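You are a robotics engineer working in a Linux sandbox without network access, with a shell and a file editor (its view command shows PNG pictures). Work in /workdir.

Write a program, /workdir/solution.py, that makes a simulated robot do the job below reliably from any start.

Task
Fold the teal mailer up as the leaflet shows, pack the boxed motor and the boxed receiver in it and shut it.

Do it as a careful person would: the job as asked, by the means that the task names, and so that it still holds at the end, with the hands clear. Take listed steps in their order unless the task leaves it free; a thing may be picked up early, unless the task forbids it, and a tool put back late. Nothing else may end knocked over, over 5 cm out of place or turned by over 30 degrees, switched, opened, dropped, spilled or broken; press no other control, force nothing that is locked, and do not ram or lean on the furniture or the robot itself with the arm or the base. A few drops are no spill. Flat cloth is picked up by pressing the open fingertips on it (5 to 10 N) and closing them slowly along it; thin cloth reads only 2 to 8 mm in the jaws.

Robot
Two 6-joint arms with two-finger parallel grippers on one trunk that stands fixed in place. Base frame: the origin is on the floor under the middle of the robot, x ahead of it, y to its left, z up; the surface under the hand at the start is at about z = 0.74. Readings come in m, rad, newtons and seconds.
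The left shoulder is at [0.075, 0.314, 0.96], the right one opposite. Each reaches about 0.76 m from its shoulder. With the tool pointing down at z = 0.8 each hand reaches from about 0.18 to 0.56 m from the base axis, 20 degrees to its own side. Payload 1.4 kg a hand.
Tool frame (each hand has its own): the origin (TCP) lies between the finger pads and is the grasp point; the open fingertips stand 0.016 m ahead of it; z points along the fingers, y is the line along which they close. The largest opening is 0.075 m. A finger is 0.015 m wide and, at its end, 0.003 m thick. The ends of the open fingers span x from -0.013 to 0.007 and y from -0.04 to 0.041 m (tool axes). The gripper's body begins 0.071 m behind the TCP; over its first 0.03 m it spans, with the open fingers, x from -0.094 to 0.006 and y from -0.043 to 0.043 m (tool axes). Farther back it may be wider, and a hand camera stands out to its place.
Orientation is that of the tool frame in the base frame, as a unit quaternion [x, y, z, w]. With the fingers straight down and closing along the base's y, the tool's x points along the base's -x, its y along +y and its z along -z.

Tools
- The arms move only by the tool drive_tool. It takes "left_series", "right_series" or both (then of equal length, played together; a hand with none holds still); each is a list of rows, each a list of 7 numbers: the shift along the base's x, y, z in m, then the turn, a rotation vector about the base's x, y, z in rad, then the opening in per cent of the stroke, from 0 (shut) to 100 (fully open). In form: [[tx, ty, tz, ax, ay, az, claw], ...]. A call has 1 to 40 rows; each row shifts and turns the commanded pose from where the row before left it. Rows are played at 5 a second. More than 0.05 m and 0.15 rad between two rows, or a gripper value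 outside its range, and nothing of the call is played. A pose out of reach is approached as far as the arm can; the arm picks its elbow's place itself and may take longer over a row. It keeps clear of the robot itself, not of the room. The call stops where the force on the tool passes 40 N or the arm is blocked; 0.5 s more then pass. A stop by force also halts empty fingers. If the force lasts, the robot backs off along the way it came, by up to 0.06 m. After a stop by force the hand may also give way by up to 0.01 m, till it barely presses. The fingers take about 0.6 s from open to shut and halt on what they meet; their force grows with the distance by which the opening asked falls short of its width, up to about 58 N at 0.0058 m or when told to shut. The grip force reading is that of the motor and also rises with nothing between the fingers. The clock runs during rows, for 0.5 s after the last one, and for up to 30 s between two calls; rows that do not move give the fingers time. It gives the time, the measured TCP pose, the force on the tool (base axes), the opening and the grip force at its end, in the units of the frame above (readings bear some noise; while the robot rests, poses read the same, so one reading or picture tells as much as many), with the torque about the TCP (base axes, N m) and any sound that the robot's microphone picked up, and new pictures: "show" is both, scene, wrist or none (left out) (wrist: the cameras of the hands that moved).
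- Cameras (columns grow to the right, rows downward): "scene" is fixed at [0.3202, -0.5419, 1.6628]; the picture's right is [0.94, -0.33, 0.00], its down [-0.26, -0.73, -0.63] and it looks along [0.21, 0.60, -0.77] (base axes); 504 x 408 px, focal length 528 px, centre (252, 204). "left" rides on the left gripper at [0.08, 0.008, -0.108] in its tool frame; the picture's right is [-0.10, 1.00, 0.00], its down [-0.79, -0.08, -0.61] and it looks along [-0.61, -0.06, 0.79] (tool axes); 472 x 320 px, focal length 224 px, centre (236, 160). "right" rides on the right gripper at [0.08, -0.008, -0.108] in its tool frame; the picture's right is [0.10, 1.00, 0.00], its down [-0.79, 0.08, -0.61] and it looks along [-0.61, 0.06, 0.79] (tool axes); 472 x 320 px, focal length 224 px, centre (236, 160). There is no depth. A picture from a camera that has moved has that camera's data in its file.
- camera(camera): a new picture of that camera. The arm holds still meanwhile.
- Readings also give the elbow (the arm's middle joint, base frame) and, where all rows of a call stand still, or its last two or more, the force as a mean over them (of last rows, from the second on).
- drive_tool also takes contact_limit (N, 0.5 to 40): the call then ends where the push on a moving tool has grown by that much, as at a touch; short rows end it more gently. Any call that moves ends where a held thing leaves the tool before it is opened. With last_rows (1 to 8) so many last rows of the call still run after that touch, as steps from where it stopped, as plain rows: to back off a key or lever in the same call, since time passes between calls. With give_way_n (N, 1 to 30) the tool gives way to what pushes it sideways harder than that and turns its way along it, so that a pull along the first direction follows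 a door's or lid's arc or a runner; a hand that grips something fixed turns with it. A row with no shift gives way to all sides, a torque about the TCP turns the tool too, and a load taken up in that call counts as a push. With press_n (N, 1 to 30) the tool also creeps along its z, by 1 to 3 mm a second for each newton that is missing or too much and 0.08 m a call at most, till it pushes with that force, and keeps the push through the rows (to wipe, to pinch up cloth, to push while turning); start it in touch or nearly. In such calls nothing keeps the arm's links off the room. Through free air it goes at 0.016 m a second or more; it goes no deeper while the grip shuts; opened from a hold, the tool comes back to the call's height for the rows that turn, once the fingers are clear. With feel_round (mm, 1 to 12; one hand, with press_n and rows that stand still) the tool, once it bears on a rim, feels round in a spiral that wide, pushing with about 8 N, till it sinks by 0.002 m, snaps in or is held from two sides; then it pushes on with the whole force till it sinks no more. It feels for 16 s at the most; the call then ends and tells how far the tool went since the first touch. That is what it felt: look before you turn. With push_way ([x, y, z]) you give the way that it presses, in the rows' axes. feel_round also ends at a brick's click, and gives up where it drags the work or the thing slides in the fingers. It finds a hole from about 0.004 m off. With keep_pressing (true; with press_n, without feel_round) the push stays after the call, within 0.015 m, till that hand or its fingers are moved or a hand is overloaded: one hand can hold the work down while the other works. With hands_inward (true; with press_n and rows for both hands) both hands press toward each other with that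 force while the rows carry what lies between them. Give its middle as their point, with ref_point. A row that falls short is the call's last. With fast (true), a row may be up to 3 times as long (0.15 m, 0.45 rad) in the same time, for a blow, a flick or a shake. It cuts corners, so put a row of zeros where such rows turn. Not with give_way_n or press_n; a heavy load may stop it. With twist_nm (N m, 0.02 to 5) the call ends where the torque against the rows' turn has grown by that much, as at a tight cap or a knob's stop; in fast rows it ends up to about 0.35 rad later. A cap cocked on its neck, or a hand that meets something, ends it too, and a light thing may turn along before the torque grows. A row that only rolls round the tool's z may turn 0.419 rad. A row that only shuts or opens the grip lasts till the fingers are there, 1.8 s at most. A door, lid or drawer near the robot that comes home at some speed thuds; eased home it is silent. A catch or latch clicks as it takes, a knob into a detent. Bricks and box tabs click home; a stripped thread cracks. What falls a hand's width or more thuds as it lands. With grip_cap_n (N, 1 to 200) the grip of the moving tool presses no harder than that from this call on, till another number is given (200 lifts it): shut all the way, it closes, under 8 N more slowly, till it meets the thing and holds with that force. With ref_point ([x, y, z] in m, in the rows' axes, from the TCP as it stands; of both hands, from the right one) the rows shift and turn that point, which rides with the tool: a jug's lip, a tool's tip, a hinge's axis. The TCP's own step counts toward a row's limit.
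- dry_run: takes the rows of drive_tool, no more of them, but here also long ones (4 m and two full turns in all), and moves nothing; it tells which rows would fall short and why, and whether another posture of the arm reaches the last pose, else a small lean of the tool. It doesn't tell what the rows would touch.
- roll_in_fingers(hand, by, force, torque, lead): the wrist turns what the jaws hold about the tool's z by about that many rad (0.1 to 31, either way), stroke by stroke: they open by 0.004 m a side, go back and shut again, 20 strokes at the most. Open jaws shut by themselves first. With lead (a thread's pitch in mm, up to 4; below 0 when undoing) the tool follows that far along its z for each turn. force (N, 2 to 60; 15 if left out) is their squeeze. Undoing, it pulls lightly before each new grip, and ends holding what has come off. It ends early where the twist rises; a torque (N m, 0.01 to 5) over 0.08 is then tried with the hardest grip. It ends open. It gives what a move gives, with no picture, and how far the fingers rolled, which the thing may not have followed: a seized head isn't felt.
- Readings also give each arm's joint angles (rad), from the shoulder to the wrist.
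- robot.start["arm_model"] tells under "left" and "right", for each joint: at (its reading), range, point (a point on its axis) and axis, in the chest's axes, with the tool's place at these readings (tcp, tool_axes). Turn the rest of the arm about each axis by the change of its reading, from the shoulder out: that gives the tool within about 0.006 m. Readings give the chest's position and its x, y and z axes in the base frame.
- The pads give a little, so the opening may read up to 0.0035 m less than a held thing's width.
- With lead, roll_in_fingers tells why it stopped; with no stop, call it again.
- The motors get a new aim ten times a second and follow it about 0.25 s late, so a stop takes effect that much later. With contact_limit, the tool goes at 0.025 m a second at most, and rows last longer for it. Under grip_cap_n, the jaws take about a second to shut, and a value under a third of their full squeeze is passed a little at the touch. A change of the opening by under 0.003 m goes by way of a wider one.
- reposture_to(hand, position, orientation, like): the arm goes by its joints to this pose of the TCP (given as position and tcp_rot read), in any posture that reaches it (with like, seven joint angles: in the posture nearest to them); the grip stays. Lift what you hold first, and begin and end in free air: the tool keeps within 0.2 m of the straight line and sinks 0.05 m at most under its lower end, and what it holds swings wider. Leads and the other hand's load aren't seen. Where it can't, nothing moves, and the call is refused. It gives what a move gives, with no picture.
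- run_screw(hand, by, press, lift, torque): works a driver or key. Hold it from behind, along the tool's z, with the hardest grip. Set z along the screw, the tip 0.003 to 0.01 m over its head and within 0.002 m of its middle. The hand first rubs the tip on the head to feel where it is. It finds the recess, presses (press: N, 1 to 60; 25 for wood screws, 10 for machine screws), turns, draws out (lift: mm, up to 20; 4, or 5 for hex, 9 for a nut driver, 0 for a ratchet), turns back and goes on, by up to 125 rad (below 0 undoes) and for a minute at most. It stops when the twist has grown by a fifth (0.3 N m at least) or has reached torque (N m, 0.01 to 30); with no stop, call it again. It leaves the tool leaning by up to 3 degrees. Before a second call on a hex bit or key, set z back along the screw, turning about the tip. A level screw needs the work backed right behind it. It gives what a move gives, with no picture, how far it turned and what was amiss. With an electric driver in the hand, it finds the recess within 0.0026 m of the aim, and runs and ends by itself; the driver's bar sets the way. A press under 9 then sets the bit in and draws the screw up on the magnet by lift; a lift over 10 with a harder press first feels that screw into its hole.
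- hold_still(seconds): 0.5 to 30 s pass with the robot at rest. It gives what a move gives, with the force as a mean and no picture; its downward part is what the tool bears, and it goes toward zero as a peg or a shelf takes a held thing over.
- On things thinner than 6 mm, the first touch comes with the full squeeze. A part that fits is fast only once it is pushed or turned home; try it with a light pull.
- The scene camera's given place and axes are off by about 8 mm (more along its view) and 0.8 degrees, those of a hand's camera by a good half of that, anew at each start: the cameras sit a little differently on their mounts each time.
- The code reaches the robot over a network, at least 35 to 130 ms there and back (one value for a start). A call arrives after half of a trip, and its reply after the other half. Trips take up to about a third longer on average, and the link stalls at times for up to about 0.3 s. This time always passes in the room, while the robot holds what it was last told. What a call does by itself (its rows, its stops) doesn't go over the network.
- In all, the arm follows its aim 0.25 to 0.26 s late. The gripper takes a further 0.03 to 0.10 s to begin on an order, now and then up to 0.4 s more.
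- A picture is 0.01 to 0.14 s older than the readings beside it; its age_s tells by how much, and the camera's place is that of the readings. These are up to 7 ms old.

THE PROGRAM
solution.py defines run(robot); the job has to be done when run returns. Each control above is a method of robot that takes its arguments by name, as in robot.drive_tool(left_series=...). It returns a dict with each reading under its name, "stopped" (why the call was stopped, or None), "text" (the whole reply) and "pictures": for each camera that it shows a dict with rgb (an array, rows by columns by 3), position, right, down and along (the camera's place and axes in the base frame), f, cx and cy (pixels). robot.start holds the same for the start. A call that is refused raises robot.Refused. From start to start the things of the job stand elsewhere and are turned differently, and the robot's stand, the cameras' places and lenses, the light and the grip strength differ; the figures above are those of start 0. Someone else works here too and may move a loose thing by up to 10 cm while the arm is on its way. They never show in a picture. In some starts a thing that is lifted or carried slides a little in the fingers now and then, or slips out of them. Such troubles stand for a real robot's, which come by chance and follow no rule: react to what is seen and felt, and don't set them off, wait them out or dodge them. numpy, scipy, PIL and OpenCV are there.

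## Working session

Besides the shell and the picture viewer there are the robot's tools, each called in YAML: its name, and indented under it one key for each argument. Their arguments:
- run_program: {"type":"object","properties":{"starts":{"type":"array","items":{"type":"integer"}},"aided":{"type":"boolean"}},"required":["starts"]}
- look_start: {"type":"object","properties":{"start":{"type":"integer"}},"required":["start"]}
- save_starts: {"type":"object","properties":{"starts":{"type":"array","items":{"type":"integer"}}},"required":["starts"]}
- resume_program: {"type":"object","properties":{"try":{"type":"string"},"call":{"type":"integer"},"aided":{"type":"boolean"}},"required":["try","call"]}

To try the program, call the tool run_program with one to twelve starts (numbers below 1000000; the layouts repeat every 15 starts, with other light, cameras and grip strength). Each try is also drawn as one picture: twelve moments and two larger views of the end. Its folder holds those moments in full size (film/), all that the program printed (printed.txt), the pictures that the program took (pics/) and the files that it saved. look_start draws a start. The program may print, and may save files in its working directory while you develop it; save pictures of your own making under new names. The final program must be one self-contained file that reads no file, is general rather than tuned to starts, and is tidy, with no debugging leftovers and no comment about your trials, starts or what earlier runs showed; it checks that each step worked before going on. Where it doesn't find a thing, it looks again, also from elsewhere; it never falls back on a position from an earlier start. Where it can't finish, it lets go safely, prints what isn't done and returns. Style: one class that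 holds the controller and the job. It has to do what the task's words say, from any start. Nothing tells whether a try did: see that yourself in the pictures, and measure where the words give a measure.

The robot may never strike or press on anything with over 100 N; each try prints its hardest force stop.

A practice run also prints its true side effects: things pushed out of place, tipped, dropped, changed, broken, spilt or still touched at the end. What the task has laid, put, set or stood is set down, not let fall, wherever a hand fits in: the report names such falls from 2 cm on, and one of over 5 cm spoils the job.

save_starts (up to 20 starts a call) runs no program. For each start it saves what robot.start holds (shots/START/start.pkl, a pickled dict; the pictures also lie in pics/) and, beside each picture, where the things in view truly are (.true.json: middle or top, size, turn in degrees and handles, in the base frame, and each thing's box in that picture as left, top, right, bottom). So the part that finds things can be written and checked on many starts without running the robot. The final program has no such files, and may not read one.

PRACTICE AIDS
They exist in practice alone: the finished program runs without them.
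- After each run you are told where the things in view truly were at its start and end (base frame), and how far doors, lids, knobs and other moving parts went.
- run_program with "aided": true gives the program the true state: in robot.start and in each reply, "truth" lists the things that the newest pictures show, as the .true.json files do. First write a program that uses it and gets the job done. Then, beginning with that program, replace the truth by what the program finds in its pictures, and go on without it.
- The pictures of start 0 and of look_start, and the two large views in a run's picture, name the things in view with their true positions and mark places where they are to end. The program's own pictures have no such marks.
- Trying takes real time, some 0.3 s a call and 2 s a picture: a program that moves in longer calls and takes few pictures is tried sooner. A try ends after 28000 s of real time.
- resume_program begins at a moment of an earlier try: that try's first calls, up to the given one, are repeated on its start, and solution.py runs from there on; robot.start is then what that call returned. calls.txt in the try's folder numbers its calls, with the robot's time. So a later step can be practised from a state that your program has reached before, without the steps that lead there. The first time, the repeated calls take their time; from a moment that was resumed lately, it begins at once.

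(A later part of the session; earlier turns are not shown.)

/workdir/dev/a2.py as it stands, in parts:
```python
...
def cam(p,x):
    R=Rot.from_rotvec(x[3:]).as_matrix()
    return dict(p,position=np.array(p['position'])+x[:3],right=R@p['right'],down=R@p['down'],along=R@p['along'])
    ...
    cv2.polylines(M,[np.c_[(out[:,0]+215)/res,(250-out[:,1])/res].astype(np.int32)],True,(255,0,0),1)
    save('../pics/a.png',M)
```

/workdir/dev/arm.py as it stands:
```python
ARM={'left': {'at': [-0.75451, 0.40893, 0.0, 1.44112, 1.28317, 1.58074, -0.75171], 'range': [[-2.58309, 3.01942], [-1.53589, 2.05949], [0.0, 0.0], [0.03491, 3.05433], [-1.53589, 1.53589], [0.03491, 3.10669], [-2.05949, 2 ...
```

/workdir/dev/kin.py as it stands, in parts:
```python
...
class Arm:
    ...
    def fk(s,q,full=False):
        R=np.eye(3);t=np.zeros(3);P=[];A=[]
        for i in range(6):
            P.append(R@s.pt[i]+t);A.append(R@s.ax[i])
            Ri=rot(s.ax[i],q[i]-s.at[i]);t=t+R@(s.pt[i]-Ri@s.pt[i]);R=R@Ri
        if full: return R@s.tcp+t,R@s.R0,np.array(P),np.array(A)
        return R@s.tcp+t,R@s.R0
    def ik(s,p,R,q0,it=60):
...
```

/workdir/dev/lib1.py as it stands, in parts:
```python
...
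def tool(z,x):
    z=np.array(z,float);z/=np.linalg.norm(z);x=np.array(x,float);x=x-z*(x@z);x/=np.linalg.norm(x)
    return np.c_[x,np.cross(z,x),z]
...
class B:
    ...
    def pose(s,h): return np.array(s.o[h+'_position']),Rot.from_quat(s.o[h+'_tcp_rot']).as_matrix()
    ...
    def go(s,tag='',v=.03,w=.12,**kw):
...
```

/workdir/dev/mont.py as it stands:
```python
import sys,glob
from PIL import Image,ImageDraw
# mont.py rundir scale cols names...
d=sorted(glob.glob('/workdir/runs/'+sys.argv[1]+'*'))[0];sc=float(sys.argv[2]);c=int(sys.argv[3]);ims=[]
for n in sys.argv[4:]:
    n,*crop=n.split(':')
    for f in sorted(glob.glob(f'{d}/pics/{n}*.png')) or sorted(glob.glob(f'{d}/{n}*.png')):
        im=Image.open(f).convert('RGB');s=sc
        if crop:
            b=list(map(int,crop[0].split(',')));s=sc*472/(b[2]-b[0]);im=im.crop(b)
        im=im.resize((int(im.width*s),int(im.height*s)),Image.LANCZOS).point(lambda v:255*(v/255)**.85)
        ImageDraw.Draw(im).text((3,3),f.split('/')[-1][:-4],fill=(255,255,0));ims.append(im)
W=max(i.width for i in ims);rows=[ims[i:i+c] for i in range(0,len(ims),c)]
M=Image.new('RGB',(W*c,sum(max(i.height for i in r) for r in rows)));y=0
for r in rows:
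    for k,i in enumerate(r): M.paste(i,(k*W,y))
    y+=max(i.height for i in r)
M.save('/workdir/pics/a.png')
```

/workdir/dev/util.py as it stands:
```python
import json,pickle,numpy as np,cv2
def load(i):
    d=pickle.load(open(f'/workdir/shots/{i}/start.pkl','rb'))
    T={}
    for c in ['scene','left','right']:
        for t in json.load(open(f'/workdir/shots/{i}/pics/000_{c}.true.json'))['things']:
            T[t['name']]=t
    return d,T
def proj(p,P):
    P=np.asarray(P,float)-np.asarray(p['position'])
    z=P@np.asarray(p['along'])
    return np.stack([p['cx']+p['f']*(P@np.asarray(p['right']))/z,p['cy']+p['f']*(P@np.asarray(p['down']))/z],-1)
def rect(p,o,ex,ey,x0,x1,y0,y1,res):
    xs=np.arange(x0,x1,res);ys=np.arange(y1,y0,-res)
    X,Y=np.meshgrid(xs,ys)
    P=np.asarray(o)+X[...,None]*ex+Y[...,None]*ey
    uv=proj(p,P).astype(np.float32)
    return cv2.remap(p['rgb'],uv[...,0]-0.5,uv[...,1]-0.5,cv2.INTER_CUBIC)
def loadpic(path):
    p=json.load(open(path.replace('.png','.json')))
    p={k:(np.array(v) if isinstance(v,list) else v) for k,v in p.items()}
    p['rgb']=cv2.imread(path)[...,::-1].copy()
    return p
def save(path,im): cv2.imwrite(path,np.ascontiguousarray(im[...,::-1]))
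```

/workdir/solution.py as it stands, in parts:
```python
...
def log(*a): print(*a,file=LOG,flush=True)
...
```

```bash
cd /workdir/dev; python3 - <<'E'
import re
s=open('a3.py').read()
new="half=[(0,-89.3),(7.6,-92.4),(10.7,-100.1),(80,-100.2),(80,-98.3),(95,-97.1),(119,-82.6),(119,-52),(115,-47.5),(114,-45.6),(140,-45.6),(140,-41.6),(200,-38.7),(200,38.7),(140,41.6),(140,45.6),(114,45.6),(115,47.5),(119,52),(119,82.8),(95,97.3),(80,98.4),(80,100.2),(72,101.5),(72,105),(78,105.5),(88,109.3),(98,115),(109.3,126.8),(119,141),(119,164),(72,179.3),(72,186.5),(66.5,187),(66.5,221),(62,229.5),(52,237.8)]"
s=re.sub(r"half=\[.*\]\n",new+"\n",s,1)
open('a3.py','w').write(s)
E
python3 a3.py | tail -15
cat > a4.py <<'E'
from a2 import *
from kin import *
from arm import ARM
from scipy.optimize import least_squares
fits=pickle.load(open('fits.pkl','rb'))
def grav(arm,q):
    p,R,P,A=arm.fk(q,True)
    ms=[(2,(P[1]+P[2])/2,1.47),(3,(P[2]+P[3])/2,.98),(4,(P[3]+P[4])/2,.47),(5,P[5],.4),(6,p-R[:,2]*.1,.7),(6,p+R@[.07,0,-.108],.1)]
    return np.array([sum(A[j]@np.cross(c-P[j],[0,0,-9.81*m]) for k,c,m in ms if k>j) for j in range(6)])
DATA={}
for s in (3,5,11):
    C=pickle.load(open(f'/workdir/runs/013_start{s}/calib.pkl','rb'))
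    for h in('left','right'):
        arm=Arm(ARM[h]);D=[];ql=np.array(C[1][h+'_joint angles'])[J]
        for i in range(2,17):
            o=C[i];p=o['pictures'][h];c=cam(p,fits[s,i,h][0]);q=np.array(o[h+'_joint angles'])[J]
            pr=np.array(o[h+'_position']);Rr=Rot.from_quat(o[h+'_tcp_rot']).as_matrix()
            qk,_=arm.ik(pr,Rr,q);qc,_=arm.ik(*o['cmd'][h],q)
            Rc=lambda c:Rot.from_matrix(np.c_[c['right'],c['down'],c['along']]).as_matrix()
            D.append(dict(q=q,qk=qk,qc=qc,dq=q-ql,g=grav(arm,q),pr=pr,Rr=Rr,mp=Rr.T@(p['position']-pr),mR=Rr.T@Rc(p),cp=c['position'],cR=Rc(c),F=o[h+'_force'],T=o[h+'_ft_torque']));ql=q
        DATA[s,h]=arm,D
if __name__=='__main__':
  for (s,h),(arm,D) in DATA.items():
    mp=np.mean([d['mp'] for d in D],0);mR=Rot.from_matrix([d['mR'] for d in D]).mean().as_matrix()
    print(s,h,'mount',mp*1000,np.std([d['mp'] for d in D],0)*1000,'fk err',np.abs([d['qk']-d['q'] for d in D]).max(0)*1000)
    print('   raw pos',np.mean([d['cp']-d['pr']-d['Rr']@mp for d in D],0)*1000,np.std([d['cp']-d['pr']-d['Rr']@mp for d in D],0)*1000)
    for mode in range(4):
        def f(x):
            r=[]
            for d in D:
                q=d['qk']+x[:6]+(mode>0)*x[12:18]*d['g']+(mode==2)*x[18:24]*np.sign(d['dq'])+(mode==3)*x[18:24]*np.tanh(d['g']/.05)
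                p,R=arm.fk(q);r+=[(p+R@(mp+x[6:9])-d['cp'])*1000,Rot.from_matrix(R@Rot.from_rotvec(x[9:12]).as_matrix()@mR@d['cR'].T).as_rotvec()*200]
            return np.r_[np.concatenate(r),x[:6]/.05*.5,x[6:9]/.005*.5,x[9:12]/.01*.5,x[12:18]/.1,x[18:]/.05]
        o=least_squares(f,np.zeros(24));r=o.fun[:90].reshape(15,6)
        print(mode,'rms',np.sqrt((r**2).mean(0)),'off',o.x[:6]*1000,'mnt',o.x[6:12]*1000)
        if mode:print('      flex',o.x[12:18]*1000,'bl',o.x[18:]*1000)
E
python3 a4.py
```

```text
[ 80.  100.2] [ 72.  101.5] [-1.03   nan   nan   nan]
[ 72.  101.5] [ 72. 105.] [nan nan]
[ 72. 105.] [ 78.  105.5] [  nan   nan   nan -0.31]
[ 78.  105.5] [ 88.  109.3] [ nan 0.19  nan 0.29  nan 0.3 ]
[ 88.  109.3] [ 98. 115.] [  nan  0.29   nan  0.15   nan -0.34]
[ 98. 115.] [109.3 126.8] [-0.18 -0.58 -0.05 -0.3  -0.07 -0.75]
[109.3 126.8] [119. 141.] [ 0.09 -0.53  0.22 -0.06  0.03 -0.56]
[119. 141.] [119. 164.] [ 0.13 -0.52  0.11 -0.44 -0.1  -0.44]
[119. 164.] [ 72.  179.3] [-0.43   nan  0.04   nan  0.17   nan]
[ 72.  179.3] [ 72.  186.5] [ 0.13  0.05 -0.92 -2.48]
[ 72.  186.5] [ 66.5 187. ] [-0.74   nan]
[ 66.5 187. ] [ 66.5 221. ] [ 0.42 -0.04  0.6  -0.14  0.32 -0.74]
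[ 66.5 221. ] [ 62.  229.5] [-0.92   nan -0.42   nan -0.24   nan]
[ 62.  229.5] [ 52.  237.8] [-0.18   nan -0.29   nan -1.24   nan]
[ 52.  237.8] [-52.  237.8] [-0.36   nan -0.18   nan -0.29   nan]
3 left mount [  79.35    8.49 -107.91] [0.29 0.2  0.16] fk err [1.58 2.93 3.47 2.7  2.22 1.98]
   raw pos [ 4.36 -0.89 -2.8 ] [1.39 1.91 1.27]
0 rms [0.92 1.89 1.06 0.54 0.63 0.62] off [ -5.81  13.29 -17.91  32.34   8.39   7.42] mnt [-4.23 -0.08  5.13  7.36 -2.1  -0.4 ]
1 rms [0.89 1.76 0.65 0.53 0.6  0.64] off [ -5.7   39.35 -46.5   34.27  14.16   6.65] mnt [-3.93 -0.33  4.79 10.32 -3.77 -0.24]
      flex [ -0.    -2.06   4.99   7.8  -12.67  -2.86] bl [0. 0. 0. 0. 0. 0.]
2 rms [0.7  1.01 0.6  0.46 0.5  0.67] off [ -4.33  41.49 -60.83  32.69  13.34   4.95] mnt [-3.67 -0.99  3.01 10.77 -5.04  0.16]
      flex [ -0.    -1.69   7.25   4.44  -9.9  -14.  ] bl [-4.16 -0.75  1.5  -0.07 -0.75 -0.96]
3 rms [0.89 1.7  0.64 0.52 0.57 0.73] off [ -5.68  31.41 -37.47  34.43   6.04  33.28] mnt [-3.99 -0.46  4.8  10.35 -3.92 -1.24]
      flex [ -0.    -2.07   5.12   6.25 -12.61 -16.13] bl [ 0.    7.85 -9.37  0.41  8.12 30.43]
3 right mount [  79.51   -6.64 -107.26] [0.33 0.29 0.21] fk err [1.26 2.63 3.76 4.34 2.27 3.07]
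   raw pos [ 0.05 -0.4   5.34] [1.84 1.8  3.28]
0 rms [1.13 1.39 1.11 0.32 0.48 0.63] off [ 25.22  17.36 -28.94  49.46  70.53  31.6 ] mnt [-1.99 -6.74 -4.68  7.02 -1.59  4.65]
1 rms [0.96 1.31 0.65 0.42 0.49 0.63] off [ 23.3   41.86 -50.31  46.08  74.76  30.13] mnt [-2.13 -5.74 -4.95  4.36 -0.26  4.1 ]
      flex [ 0.   -2.63  4.92  4.22 -9.29 -3.14] bl [0. 0. 0. 0. 0. 0.]
2 rms [0.68 1.11 0.46 0.27 0.44 0.42] off [ 23.2   44.24 -62.21  41.38  74.17  28.39] mnt [-2.11 -5.72 -7.05  4.71 -0.94  4.01]
      flex [  0.    -2.24   7.39   0.55  -7.93 -26.49] bl [-3.74 -1.02  1.06  0.87 -1.25 -1.13]
3 rms [0.97 1.22 0.64 0.43 0.47 0.65] off [ 23.42  33.54 -39.94  45.54  69.84  44.43] mnt [-2.04 -5.72 -5.04  4.36  0.23  4.66]
      flex [  0.    -2.62   4.81   4.74 -13.58 -31.87] bl [-0.    8.39 -9.98 -0.22  6.41 19.66]
5 left mount [  79.28    7.87 -107.58] [0.19 0.22 0.22] fk err [1.5  1.67 2.68 2.67 2.15 1.26]
   raw pos [ 0.9  -3.27 -3.81] [1.03 1.88 2.35]
0 rms [0.94 0.8  0.63 0.47 0.73 0.59] off [  8.93 -38.81  60.5  -92.76  -8.9   -2.88] mnt [ -4.56  -1.67   0.99 -12.65  -2.63   0.79]
1 rms [0.62 0.74 0.46 0.52 0.42 0.6 ] off [ 11.43 -60.78  46.2  -81.1   -8.28   2.71] mnt [ -4.38  -0.77   2.1  -12.    -9.08   0.13]
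      flex [ 0.    3.3   2.05  1.72 -2.02 44.15] bl [0. 0. 0. 0. 0. 0.]
2 rms [0.56 0.77 0.43 0.53 0.44 0.5 ] off [ 11.15 -60.19  47.22 -81.49  -6.7    2.3 ] mnt [ -4.53  -1.04   1.87  -9.96 -10.36   0.28]
      flex [-0.    3.48  1.76  3.73 -3.57 43.01] bl [-0.93 -0.87 -0.84 -0.43 -0.76 -0.31]
3 rms [0.64 0.74 0.46 0.51 0.41 0.54] off [ 11.6  -47.85  37.44 -82.85  -8.34   3.88] mnt [ -4.33  -0.71   1.98 -12.43  -8.49   0.06]
      flex [-0.    3.18  1.94  0.03 -0.96 21.82] bl [  0.   -11.96   9.36   1.5   -0.39   4.58]
5 right mount [  78.91   -7.71 -107.5 ] [0.23 0.29 0.22] fk err [1.04 2.98 2.5  3.5  2.28 2.26]
   raw pos [-5.47  0.81  3.25] [1.08 1.85 1.97]
0 rms [1.09 0.95 0.89 0.45 0.35 0.62] off [ -3.27 -24.78  44.96 -58.73 -17.83  35.51] mnt [ 0.12  1.03 -4.73 -1.38 -8.86  0.91]
1 rms [0.8  0.95 0.71 0.51 0.45 0.61] off [ -2.61 -41.54  30.18 -54.86 -18.35  38.17] mnt [  0.33   0.49  -4.06  -1.41 -10.61   1.27]
      flex [ 0.    1.69  2.72  5.09  1.29 19.05] bl [0. 0. 0. 0. 0. 0.]
2 rms [0.73 0.7  0.61 0.47 0.48 0.37] off [ -1.56 -29.67  38.03 -57.49 -12.69  37.81] mnt [ -0.49   1.08  -5.22  -5.3  -12.63   1.  ]
      flex [-0.    0.76  1.61  3.57 -6.2  16.08] bl [-1.72 -1.98 -3.64 -2.54 -1.84 -1.21]
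3 rms [0.78 0.97 0.7  0.51 0.45 0.61] off [ -2.64 -33.14  23.75 -54.65 -18.29  36.94] mnt [  0.29   0.52  -4.02  -1.73 -10.71   1.22]
      flex [ 0.    1.66  2.85  2.05  0.85 22.79] bl [ 0.   -8.28  5.94  1.3   0.34 -1.98]
11 left mount [  79.75    7.14 -107.45] [0.24 0.24 0.24] fk err [0.92 2.04 2.6  3.91 3.16 1.69]
   raw pos [0.8  2.3  0.46] [1.   1.74 2.04]
0 rms [1.02 1.65 1.25 0.45 0.71 0.46] off [-10.52   6.73 -14.95  52.82  -0.84   5.36] mnt [-2.37 -0.66  4.43  2.27  0.55  0.05]
1 rms [0.78 1.49 0.75 0.53 0.73 0.53] off [ -9.71  36.54 -35.55  49.15   6.98   6.54] mnt [-1.67 -0.65  3.36  8.57  3.44  0.01]
      flex [-0.   -2.34  3.07 10.75 -3.89  0.41] bl [0. 0. 0. 0. 0. 0.]
2 rms [0.59 1.   0.65 0.47 0.64 0.55] off [ -8.74  48.19 -52.09  45.91   4.85   4.77] mnt [-1.42 -0.58  0.47  7.46  3.41  0.06]
      flex [  0.    -2.6    5.56   4.07   1.83 -19.37] bl [-3.31 -1.17  0.19 -0.52 -0.55 -1.62]
3 rms [0.76 1.46 0.74 0.55 0.73 0.55] off [ -9.87  28.91 -31.29  52.36   6.34   2.98] mnt [-1.59 -0.74  3.34  9.45  4.03  0.2 ]
      flex [ 0.   -2.31  3.76 13.11 -5.74 11.58] bl [-0.    7.23 -7.82 -4.49  2.15 -5.72]
11 right mount [  79.32   -8.9  -108.18] [0.42 0.23 0.32] fk err [1.11 2.28 2.48 3.13 1.83 1.8 ]
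   raw pos [-2.42 11.75 -9.03] [2.5  1.06 3.33]
0 rms [1.53 1.15 0.73 0.39 0.45 0.98] off [  4.67 -50.02  83.47 -90.74   7.06  62.98] mnt [-3.41  0.27  9.94 -3.78 -9.39  2.51]
1 rms [1.14 1.02 0.58 0.44 0.75 1.01] off [  4.31 -73.69  56.22 -87.59   4.58  66.65] mnt [-3.14  0.28 10.35 -3.75 -9.95  2.64]
      flex [-0.    2.2   5.24 -1.37  9.75 29.55] bl [0. 0. 0. 0. 0. 0.]
2 rms [1.16 0.9  0.59 0.43 0.79 0.62] off [  4.96 -73.8   49.12 -87.17   5.46  67.91] mnt [ -2.89   0.17   9.78  -3.83 -10.74   2.74]
      flex [ 0.    2.45  6.25 -2.17  6.8  33.16] bl [-1.31 -0.87 -0.7  -1.29 -1.37 -2.65]
3 rms [1.08 1.01 0.61 0.43 0.77 0.99] off [  4.49 -59.23  42.44 -87.4    4.06  65.84] mnt [ -3.24   0.19  10.37  -3.36 -10.52   2.66]
      flex [ 0.    2.22  5.94  5.41  4.89 39.16] bl [ -0.   -14.81  10.61  -2.12   1.67  -2.54]<stdin>:4: DeprecationWarning: 'count' is passed as positional argument
```

```bash
cd /workdir/dev; cat > a5.py <<'E'
from a4 import *
np.set_printoptions(precision=1,suppress=True,linewidth=170)
for (s,h),(arm,D) in DATA.items():
    C=pickle.load(open(f'/workdir/runs/013_start{s}/calib.pkl','rb'))
    X=[];E=[];G=[];T=[]
    for i,d in enumerate(D[1:],1):
        p0,R0=C[i+1]['cmd'][h];p1,R1=C[i+2]['cmd'][h]
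        rv=Rot.from_matrix(R1@R0.T).as_rotvec()
        qb,_=arm.ik(p0+(p1-p0)*.8,Rot.from_rotvec(rv*.8).as_matrix()@R0,d['qc'])
        X.append(d['qc']-qb);E.append(d['qc']-d['qk']);G.append(d['g'])
        p,R,P,A=arm.fk(d['q'],True);T.append(np.cross(A,p-P)@d['F']+A@d['T'])
    X,E,G,T=map(np.array,(X,E,G,T))
    print(s,h)
    out=[]
    for j in range(6):
        m=np.abs(X[:,j])>.006
        A=np.c_[np.sign(X[m,j]),np.ones(m.sum())];c=np.linalg.lstsq(A,E[m,j],rcond=None)[0]
        A2=np.c_[E[:,j],np.ones(len(E))];k=np.linalg.lstsq(A2,T[:,j],rcond=None)[0]
        out.append([c[0]*1000,c[1]*1000,(E[m,j]-A@c).std()*1000,k[0],k[1],(T[:,j]-A2@k).std()*100,G[:,j].mean()])
    print(np.array(out).T)
    if s==3 and h=='left': print(np.c_[X[:,1:3]*1000,E[:,1:3]*1000,G[:,1:3]])
E
python3 a5.py
```

```text
3 left
[[  4.   16.7  10.9  10.1   7.7   6.5]
 [  0.7  -1.8  -2.2   3.7   1.2  -0.2]
 [  2.1   5.1   8.9   6.5   2.4   2.6]
 [ 18.7  13.6 -71.3  59.6  -8.   -5.2]
 [ -0.2   0.1  -0.2  -0.3   0.1   0. ]
 [ 57.4  37.6  74.6  64.8  20.5   7. ]
 [  0.   11.1   4.9   0.1   0.3  -0.2]]
[[ 185.4 -351.2   13.1  -17.1   13.     5.2]
 [ -61.9   80.8  -21.3   13.4   11.1    4.9]
 [ -15.5   54.2  -19.    12.7   10.2    4.9]
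 [  49.8  -79.2    3.7    4.8   11.5    4.9]
 [ -42.3   64.8  -18.3    9.4    9.8    4.8]
 [ -24.3    1.7  -21.6    5.9    9.     5.1]
 [ 139.7 -206.8   19.   -16.4   12.     4.8]
 [ -34.3   30.7  -15.9   16.3   11.3    5. ]
 [  97.2 -164.    26.9  -32.8   13.     5.2]
 [ -40.3  140.1  -14.5    1.    10.7    4.4]
 [  -2.3  -29.5    6.    -3.2   11.     4.7]
 [ -27.5   43.   -19.3    6.5   10.5    4.9]
 [  15.2   27.7   15.2    1.7   10.5    4.9]
 [  28.7  -57.8   11.4  -14.1   11.4    5. ]]
3 right
[[  4.5  13.3  12.   10.1   8.4   6.9]
 [ -0.8   0.6  -3.2   1.   -0.9   0.7]
 [  1.9   4.4   5.8   6.    2.6   2.4]
 [ 17.8  27.  -85.7  62.8  -8.9  -5. ]
 [  0.1   0.2   0.    0.2   0.   -0. ]
 [ 23.6  24.4  40.5  42.5  10.    4.6]
 [  0.    9.2   4.7   0.2   0.2  -0.1]]
5 left
[[  4.1  11.3  10.6  10.3   9.3   7.1]
 [ -0.4  -0.3  -2.   -1.7  -3.    0.3]
 [  1.9   3.9   1.9   3.1   2.8   2.1]
 [-16.   -3.1 -70.5  19.6   0.1  -4.1]
 [ -0.    0.1   0.    0.1   0.    0. ]
 [ 22.8  35.7  27.2  38.   10.5   4.4]
 [  0.    6.4   4.3   0.4   0.2  -0.1]]
5 right
[[   4.9   13.    10.1    8.2    8.6    7.7]
 [  -2.7    0.2   -0.7   -0.6   -3.6   -2.3]
 [   1.3    2.3    4.3    3.3    2.5    2.7]
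 [ -10.5   14.9 -104.3   56.8   -6.4   -6.6]
 [  -0.     0.2    0.1    0.1    0.    -0. ]
 [  37.    35.2   51.1   63.    20.3    7. ]
 [   0.     9.2    4.6    0.3    0.3   -0.1]]
11 left
[[  5.8  13.9   9.4   6.    6.7   9.3]
 [  1.   -6.4   6.4   0.3  -2.5  -0.2]
 [  2.    3.9   7.4   4.2   2.    1.4]
 [-46.5  17.4 -80.3  40.4  10.4  -4.4]
 [  0.2   0.2   0.6   0.1  -0.    0. ]
 [ 29.1  30.8  81.4  88.1  11.1   6.2]
 [  0.   11.    5.1   0.4   0.3  -0.1]]
11 right
[[  4.4  11.4  10.4   7.5   7.6   9.1]
 [ -1.2  -0.3  -0.1  -1.7  -2.3  -2.9]
 [  1.6   6.    7.9   5.3   1.9   2.6]
 [-12.8   1.  -38.3   2.7   1.   -4.1]
 [  0.1   0.2   0.1   0.1  -0.   -0. ]
 [ 55.1  46.2  96.3  77.6  16.3   5.7]
 [  0.   10.8   4.8  -0.    0.3  -0.2]]
```

```bash
cd /workdir; python3 dev/mont.py 013_start3 1.6 2 '005_*:120,110,350,230' '006_left:170,110,300,180' '003_right:170,110,300,180'
```

```text
(no output)
```

View /workdir/pics/a.png

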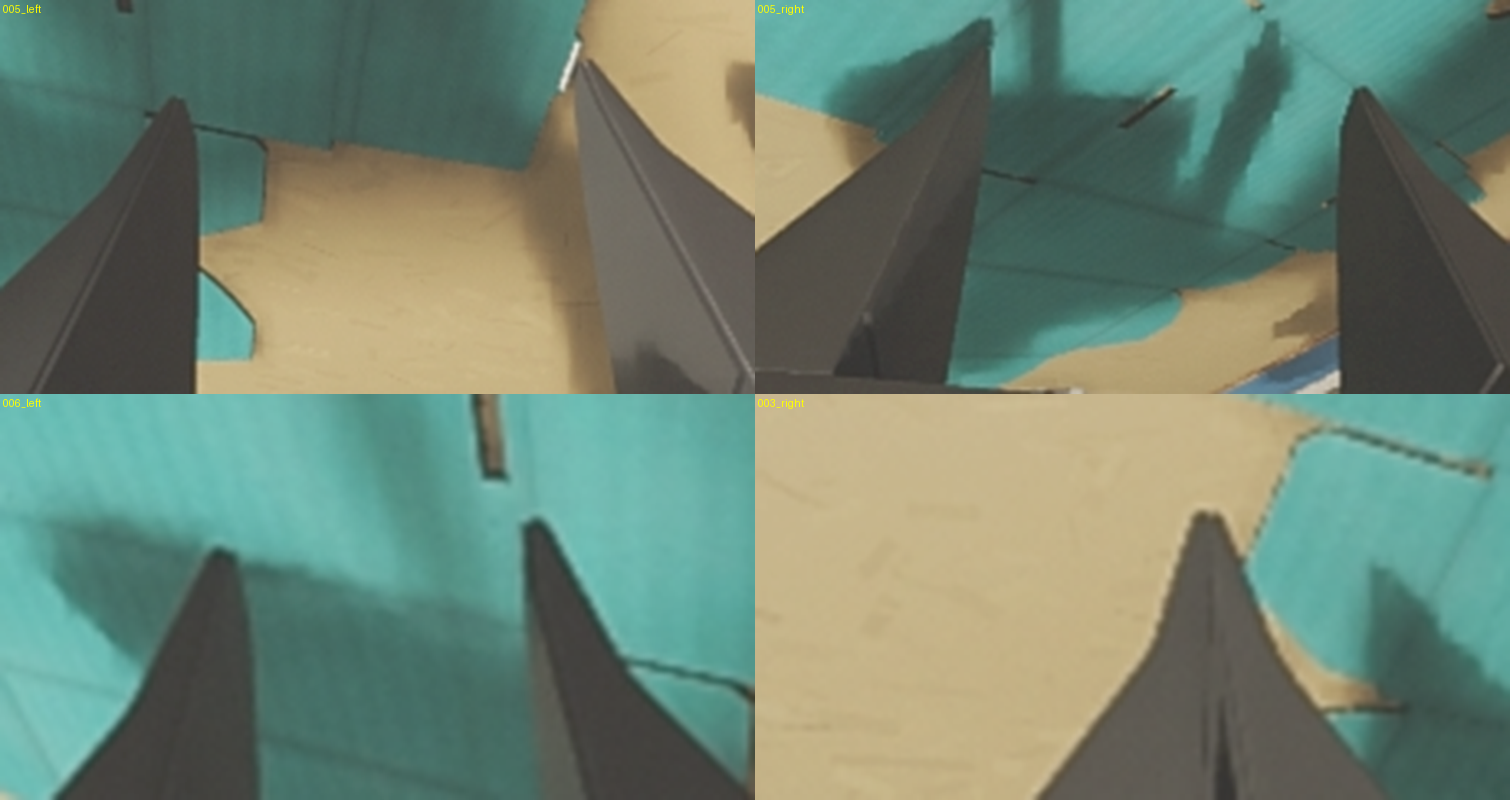

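```bash
cd /workdir/dev; cat mk.sh; cat > e7.py <<'E'
import pickle
def run(robot):
    b=B(robot);c=robot.start['pictures']['scene'];al,ri,dn=[np.array(c[k]) for k in('along','right','down')]
    data=[]
    first=True
    for x in (-al,-dn):
        R=tool(ri,x);p=np.array(c['position'])+al*.36+ri*.11+R[:,0]*(.01 if x[0]>0 else 0)
        if first:
            b.o=robot.reposture_to(hand='right',position=list(p),orientation=list(Rot.from_matrix(R).as_quat()));b.cmd['right']=b.pose('right');first=False
        for g in (100,0):
            b.go('v',right=[(p,R,g),(p,R,g,4)],show='scene');data.append(dict(b.o))
    pickle.dump(data,open('g.pkl','wb'))
E
./mk.sh e7.py
```

```text
#!/bin/sh
cd /workdir/dev; cat kin.py arm.py lib1.py "$@" > ../solution.py
```

run_program:
  starts: [0]

```text
start 0: the program crashed; ended at 0 s after 1 calls; force stops 0; side effects: none; picture: runs/014_start0/film.png
truly, at the start (base frame, m): teal mailer middle [0.445, 0.081, 0.741], turned -65.0 degrees; boxed motor middle [0.509, 0.268, 0.75], turned 137.0 degrees; teal mailer inside top [0.449, 0.082, 0.743], turned -65.0 degrees; boxed receiver middle [0.626, -0.143, 0.748], turned 17.0 degrees; stubby aerial middle [0.368, 0.61, 0.761], turned -90.0 degrees; pink drone battery middle [0.37, 0.52, 0.753], turned -93.0 degrees; purple thumb nut middle [0.368, 0.663, 0.748], turned -90.0 degrees; red thumb nut middle [0.366, -0.403, 0.747], turned -90.0 degrees; red thumb nut middle [0.366, -0.455, 0.747], turned -90.0 degrees; guard post middle [0.44, -0.415, 0.784], turned -90.0 degrees; guard post middle [0.44, -0.46, 0.784], turned -90.0 degrees; guard post middle [0.44, -0.505, 0.784], turned -90.0 degrees; brass spacer block middle [0.366, -0.535, 0.746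], turned -87.0 degrees; yellow push-on propeller middle [0.498, 0.508, 0.748], turned -39.0 degrees; red push-on propeller middle [0.498, 0.633, 0.748], turned -70.0 degrees; top plate middle [0.368, 0.825, 0.746], turned -88.0 degrees
truly, at the end (base frame, m): teal mailer middle [0.445, 0.081, 0.741], turned -65.0 degrees; boxed motor middle [0.509, 0.268, 0.75], turned 137.0 degrees; teal mailer inside top [0.449, 0.082, 0.743], turned -65.0 degrees; boxed receiver middle [0.626, -0.143, 0.748], turned 17.0 degrees; stubby aerial middle [0.368, 0.61, 0.761], turned -90.0 degrees; pink drone battery middle [0.37, 0.52, 0.753], turned -93.0 degrees; purple thumb nut middle [0.368, 0.663, 0.748], turned -90.0 degrees; red thumb nut middle [0.366, -0.403, 0.747], turned -90.0 degrees; red thumb nut middle [0.366, -0.455, 0.747], turned -90.0 degrees; guard post middle [0.44, -0.415, 0.784], turned -90.0 degrees; guard post middle [0.44, -0.46, 0.784], turned -90.0 degrees; guard post middle [0.44, -0.505, 0.784], turned -90.0 degrees; brass spacer block middle [0.366, -0.535, 0.746], turned -87.0 degrees; yellow push-on propeller middle [0.498, 0.508, 0.748], turned -39.0 degrees; red push-on propeller middle [0.498, 0.633, 0.748], turned -70.0 degrees; top plate middle [0.368, 0.825, 0.746], turned -88.0 degrees
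Traceback (most recent call last):
  File "solution.py", line 111, in run
    b.o=robot.reposture_to(hand='right',position=list(p),orientation=list(Rot.from_matrix(R).as_quat()));b.cmd['right']=b.pose('right');first=False
        ~~~~~~~~~~~~~~~~~~^^^^^^^^^^^^^^^^^^^^^^^^^^^^^^^^^^^^^^^^^^^^^^^^^^^^^^^^^^^^^^^^^^^^^^^^^^^^^^
Refused: it found no way there; nothing moved
```

```bash
cd /workdir/dev; cat > e7.py <<'E'
import pickle
def run(robot):
    b=B(robot);c=robot.start['pictures']['scene'];al,ri,dn=[np.array(c[k]) for k in('along','right','down')]
    data=[];arm=b.arm['right'];q=np.array(b.o['right_joint angles'])[J]
    for x in (-al,-dn):
        R=tool(ri,x);p=np.array(c['position'])+al*.40+ri*.11
        q1,e=arm.ik(p,R,[0,.3,.5,-.5,1.57,0],200);log(q1,e)
        if __name__=='__main__': continue
        for g in (100,0):
            b.go('v',right=[(*arm.fk(q+(q1-q)*t),g) for t in np.linspace(.05,1,20)]+[(*arm.fk(q1),g,4)],show='scene');data.append(dict(b.o));q=q1
    pickle.dump(data,open('g.pkl','wb'))
if __name__=='__main__':
    class R: start=pickle.load(open('/workdir/shots/0/start.pkl','rb'))
    run(R)
E
./mk.sh e7.py; cd /tmp; python3 /workdir/solution.py; cat log.txt
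```

```text
[ 0.1482 -0.0843  1.51    0.1449  2.0596 -2.0595] 0.08073875603642226
[-0.0587 -0.162   1.5443  0.1883  1.8527  2.0595] 0.04076407874230017
```

```bash
cd /workdir/dev; sed -i 's/for x in (-al,-dn):/for x in (al,dn):/' e7.py; ./mk.sh e7.py; cd /tmp; python3 /workdir/solution.py; cat log.txt
```

```text
[-0.0356 -0.0117  1.1164  0.466   1.8757  0.6878] 3.167421038961285e-07
[ 0.1576  0.0629  1.0703  0.4375  2.069  -0.883 ] 7.532083596189663e-07
```

run_program:
  starts: [0]
  aided: true

```text
start 0: the program ran to its end; ended at 23 s after 4 calls; force stops 0; side effects: none; picture: runs/015_start0/film.png
truly, at the start (base frame, m): teal mailer middle [0.445, 0.081, 0.741], turned -65.0 degrees; boxed motor middle [0.509, 0.268, 0.75], turned 137.0 degrees; teal mailer inside top [0.449, 0.082, 0.743], turned -65.0 degrees; boxed receiver middle [0.626, -0.143, 0.748], turned 17.0 degrees; stubby aerial middle [0.368, 0.61, 0.761], turned -90.0 degrees; pink drone battery middle [0.37, 0.52, 0.753], turned -93.0 degrees; purple thumb nut middle [0.368, 0.663, 0.748], turned -90.0 degrees; red thumb nut middle [0.366, -0.403, 0.747], turned -90.0 degrees; red thumb nut middle [0.366, -0.455, 0.747], turned -90.0 degrees; guard post middle [0.44, -0.415, 0.784], turned -90.0 degrees; guard post middle [0.44, -0.46, 0.784], turned -90.0 degrees; guard post middle [0.44, -0.505, 0.784], turned -90.0 degrees; brass spacer block middle [0.366, -0.535, 0.746], turned -87.0 degrees; yellow push-on propeller middle [0.498, 0.508, 0.748], turned -39.0 degrees; red push-on propeller middle [0.498, 0.633, 0.748], turned -70.0 degrees; top plate middle [0.368, 0.825, 0.746], turned -88.0 degrees
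truly, at the end (base frame, m): teal mailer middle [0.445, 0.081, 0.741], turned -65.0 degrees; boxed motor middle [0.509, 0.268, 0.75], turned 137.0 degrees; teal mailer inside top [0.449, 0.082, 0.743], turned -65.0 degrees; boxed receiver middle [0.626, -0.143, 0.748], turned 17.0 degrees; stubby aerial middle [0.368, 0.61, 0.761], turned -90.0 degrees; pink drone battery middle [0.37, 0.52, 0.753], turned -93.0 degrees; purple thumb nut middle [0.368, 0.663, 0.748], turned -90.0 degrees; yellow push-on propeller middle [0.498, 0.508, 0.748], turned -39.0 degrees; red push-on propeller middle [0.498, 0.633, 0.748], turned -70.0 degrees; top plate middle [0.368, 0.825, 0.746], turned -88.0 degrees; yellow push-on propeller middle [0.624, 0.512, 0.748], turned -8.0 degrees; red push-on propeller middle [0.623, 0.645, 0.748], turned 23.0 degrees; teal mailer left inner wall middle [0.372, 0.239, 0.742], turned to -0.0 degrees (shut 90.0, open 0.0); copter frame middle [0.543, 0.825, 0.77], turned -90.0 degrees; teal mailer left wall top middle [0.385, 0.211, 0.742], turned to -0.0 degrees (shut 90.0, open 0.0); teal mailer left outer wall middle [0.398, 0.182, 0.742], turned to 0.0 degrees (shut 90.0, open 0.0)
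truly, parts that move: teal mailer left inner wall turns from 90 (shut) to 0 (open) degrees: -0 at the start, -0 to -0 on the way, -0 at the end; teal mailer left wall top turns from 90 (shut) to 0 (open) degrees: -0 at the start, -0 to -0 on the way, -0 at the end; teal mailer left outer wall turns from 90 (shut) to 0 (open) degrees: 0 at the start, 0 to 0 on the way, 0 at the end
```

```bash
cd /workdir/dev; cat > a6.py <<'E'
from util import *
from scipy.spatial.transform import Rotation as Rot
D=pickle.load(open('/workdir/runs/015_start0/g.pkl','rb'));ims=[]
for i,o in enumerate(D):
    p=o['pictures']['scene'];R=Rot.from_quat(o['right_tcp_rot']).as_matrix();t=np.array(o['right_position'])
    ey=R[:,1] if i<2 else R[:,0]
    off=R[:,0]*-.03 if i<2 else 0
    im=rect(p,t+off,R[:,2],ey,-.24,.04,-.12,.12,.0004)
    im=(255*(im/255)**.6).astype(np.uint8)
    for z in range(-240,41,20):
        u=int((z+240)/.4);cv2.line(im,(u,0),(u,8),(255,0,0));cv2.putText(im,str(z),(u-10,20),0,.35,(255,255,0))
        for y in range(-120,121,20): cv2.circle(im,(u,int((120-y)/.4)),1,(255,0,0))
    for y in range(-100,121,20): cv2.putText(im,str(y),(2,int((120-y)/.4)+4),0,.35,(255,255,0))
    ims.append(im[:600,:700])
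save('../pics/a.png',np.vstack([np.hstack(ims[:2]),np.hstack(ims[2:])]))
E
python3 a6.py
```

```text
(no output)
```

View /workdir/pics/a.png

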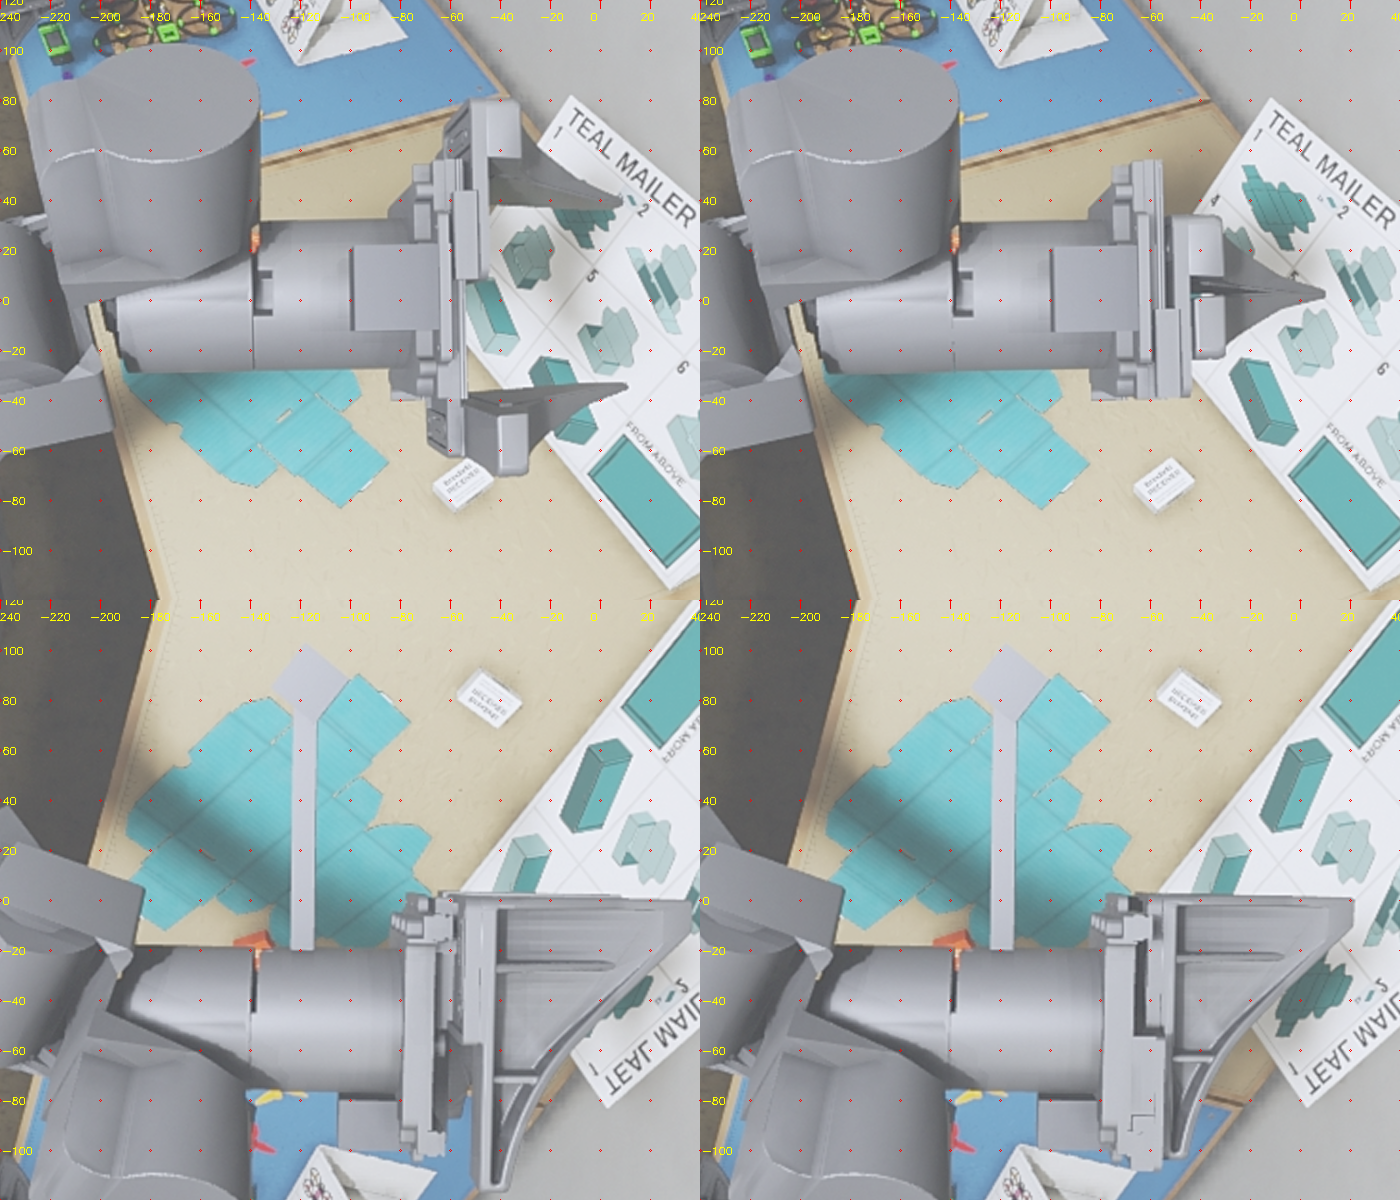

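```bash
cd /workdir/dev
cat > a7.py <<'E'
from a4 import *
np.set_printoptions(precision=2,suppress=True,linewidth=170)
def model(arm,d,x,mode,D):
    qm=np.mean([e['qk'] for e in D],0)
    q=d['qk']+x[:6]
    if 'g' in mode:q=q+x[12:18]*d['g']*[0,1,1,1,1,0]
    if 's' in mode:q=q+x[18:24]*(d['qk']-qm)
    if 'b' in mode:q=q+x[24:30]*np.sign(d['qc']-d['qk'])*[1,1,1,0,0,0]
    if 'e' in mode:q=q+x[24:30]*(d['qc']-d['qk'])*50
    p,R=arm.fk(q)
    if 't' in mode:
        p=p+x[30:33];Q=Rot.from_rotvec(x[33:36]).as_matrix();p=Q@(p-[.4,0,.8])+[.4,0,.8];R=Q@R
    return p,R
sig=np.r_[[.05]*6,[.005]*3,[.01]*3,[.005]*3,[.02]*3,[.015]*6,[.003]*6,[.003]*3,[.005]*3]
for mode in ('','g','s','gs','gt','st','gb','ge','sb','gsb','gsbt'):
    out=[]
    for (s,h),(arm,D) in DATA.items():
        mp=np.mean([d['mp'] for d in D],0);mR=Rot.from_matrix([d['mR'] for d in D]).mean().as_matrix()
        def f(x):
            r=[]
            for d in D:
                p,R=model(arm,d,x,mode,D)
                Rt=d['cR']@(Rot.from_rotvec(x[9:12]).as_matrix()@mR).T;pt=d['cp']-Rt@(mp+x[6:9])
                r+=[(p-pt)*1000,Rot.from_matrix(R@Rt.T).as_rotvec()*250]
            return np.r_[np.concatenate(r),x/sig*.8]
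        o=least_squares(f,np.zeros(36),method='lm');Jm=o.jac;Hh=Jm@np.linalg.solve(Jm.T@Jm,Jm.T)
        r=[np.linalg.solve(np.eye(6)-Hh[6*i:6*i+6,6*i:6*i+6],o.fun[6*i:6*i+6]) for i in range(15)]
        out+=r
        if mode=='gsbt':print(o.x[12:]*1000)
    print(mode,np.sqrt(np.mean(np.square(out),0)))
E
python3 a7.py
```

```text
 [1.42 1.72 1.18 0.59 0.84 0.89]
g [1.1  1.57 0.83 0.7  0.91 0.93]
s [0.92 1.23 0.82 0.6  0.9  0.98]
gs [0.86 1.15 0.73 0.59 0.84 0.97]
gt [0.76 1.19 0.66 0.48 0.67 0.93]
st [0.68 1.06 0.63 0.47 0.62 0.9 ]
gb [1.02 1.22 0.78 0.67 0.88 0.8 ]
ge [1.02 1.27 0.79 0.68 0.86 0.7 ]
sb [0.87 0.91 0.79 0.61 0.86 0.82]
gsb [0.76 0.84 0.65 0.6  0.8  0.78]
[  0.    -0.22   1.86  10.2    3.24   0.   -15.38  -2.9   -5.25  -0.83   0.33  -3.65  -2.01  -1.56   0.09   0.     0.     0.     5.96  -2.11  -1.5    4.39  -4.79  -2.89]
[  0.    -0.21   4.18   0.14  -1.07   0.   -14.51  -3.84  -0.83  -4.9   -4.95  -5.97  -1.78  -0.64  -0.03   0.     0.     0.     6.22   3.09  -0.91  -1.01  -1.18   2.46]
[ 0.    0.9   1.79  3.61  7.01  0.    4.87  6.79 -7.43 -6.15  2.1  -4.74 -1.64 -0.39 -0.14  0.    0.    0.   -4.57 -1.2  -0.26  2.44 -5.4   4.92]
[  0.    -0.72   0.7    3.     4.23   0.     6.72   7.73 -10.4  -11.92   0.52  -4.13  -2.03  -1.2   -0.62   0.     0.     0.    -4.2   -0.55  -0.44  -0.33  -4.65  -3.07]
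[ 0.   -0.59  1.58 13.03 -0.57  0.   -7.34 -4.52 -3.9   2.35 -5.51 -8.55 -2.58 -1.19 -0.49  0.    0.    0.    6.29 -1.44 -1.59  4.4  -3.35 -3.78]
[  0.    -1.64   1.3    2.66   7.78   0.     3.97  -0.92 -20.73 -11.99   0.09  -3.97  -2.71  -0.47   0.3    0.     0.     0.    -5.61  -2.61  -0.73  -1.27  -4.2   -2.13]
gsbt [0.55 0.67 0.48 0.47 0.59 0.67]
```

```bash
cd /workdir/dev; cat > a8.py <<'E'
from util import *
np.set_printoptions(precision=2,suppress=True,linewidth=170)
pose=pickle.load(open('poses.pkl','rb'))
ims=[]
for i in range(15):
    d,T=load(i);p=d['pictures']['scene'];x,y,a=pose[i];ex=np.array([np.cos(a),np.sin(a),0]);ey=np.array([-np.sin(a),np.cos(a),0])
    im=rect(p,[x,y,.743],ex,ey,-.07,.07,-.09,.22,.004).reshape(-1,3).astype(float)
    r=(im[:,1]-im[:,0])/(im[:,1]+im[:,0]+10);b=(im[:,2]-im[:,1])/(im[:,2]+im[:,1]+10);m=r>.1
    print(i,m.mean().round(2),np.percentile(r[m],[5,50,95]) if m.any() else '',np.percentile(b[m],[5,50,95]) if m.any() else '',np.median(im[m],0),end=' | ')
    for h in('left','right'):
        w=d['pictures'][h]['rgb'][290:310,200:270].reshape(-1,3).astype(float);print(np.median(w,0),end=' ')
    print()
    im=rect(p,[0,0,.74],np.array([0,-1,0]),np.array([1,0,0]),-.6,.6,.05,.9,.0035)
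    ims.append(im)
save('../pics/a.png',np.vstack([np.hstack(ims[k:k+5]) for k in (0,5,10)]))
E
python3 a8.py
```

```text
0 0.99 [0.31 0.34 0.36] [0.03 0.03 0.03] [ 79. 166. 176.] | [81. 80. 78.] [86. 87. 88.] 
1 0.99 [0.2  0.28 0.32] [-0.04 -0.03 -0.02] [ 66. 125. 118.] | [54. 53. 54.] [83. 84. 86.] 
2 0.99 [0.26 0.29 0.32] [-0.01 -0.01 -0.01] [ 91. 170. 167.] | [51. 49. 47.] [132. 125. 123.] 
3 0.93 [0.22 0.3  0.34] [-0.07 -0.06 -0.04] [ 61. 121. 107.] | [86. 82. 77.] [63. 60. 56.] 
4 0.96 [0.21 0.26 0.36] [-0.04 -0.02 -0.01] [52. 92. 87.] | [59. 59. 57.] [74. 75. 75.] 
5 0.99 [0.24 0.29 0.32] [-0.04 -0.03 -0.02] [ 87. 168. 160.] | [53. 50. 47.] [48. 47. 46.] 
6 0.94 [0.18 0.28 0.33] [-0.03 -0.02 -0.01] [ 59. 109. 104.] | [82. 79. 79.] [95. 95. 94.] 
7 0.98 [0.3  0.34 0.36] [-0.    0.01  0.01] [ 73. 154. 156.] | [32. 34. 35.] [44. 43. 42.] 
8 0.74 [0.16 0.28 0.34] [-0.01  0.    0.01] [ 59. 112. 112.] | [68. 69. 70.] [59. 59. 58.] 
9 0.98 [0.26 0.3  0.34] [-0.02 -0.01 -0.  ] [ 95. 182. 179.] | [84. 84. 82.] [55. 53. 51.] 
10 0.98 [0.27 0.33 0.36] [-0.    0.    0.01] [ 89. 186. 188.] | [49. 49. 49.] [77. 76. 74.] 
11 0.98 [0.27 0.31 0.35] [-0.01  0.    0.  ] [ 88. 175. 175.] | [119. 123. 126.] [77. 78. 77.] 
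12 0.65 [0.19 0.26 0.34] [-0.02 -0.01  0.  ] [52. 94. 92.] | [70. 72. 72.] [104. 102.  99.] 
13 0.96 [0.19 0.3  0.34] [-0.05 -0.03 -0.02] [ 76. 152. 142.] | [42. 42. 41.] [87. 80. 76.] 
14 0.94 [0.26 0.33 0.36] [-0.02 -0.01 -0.01] [ 77. 161. 158.] | [60. 60. 60.] [72. 75. 76.] 
```

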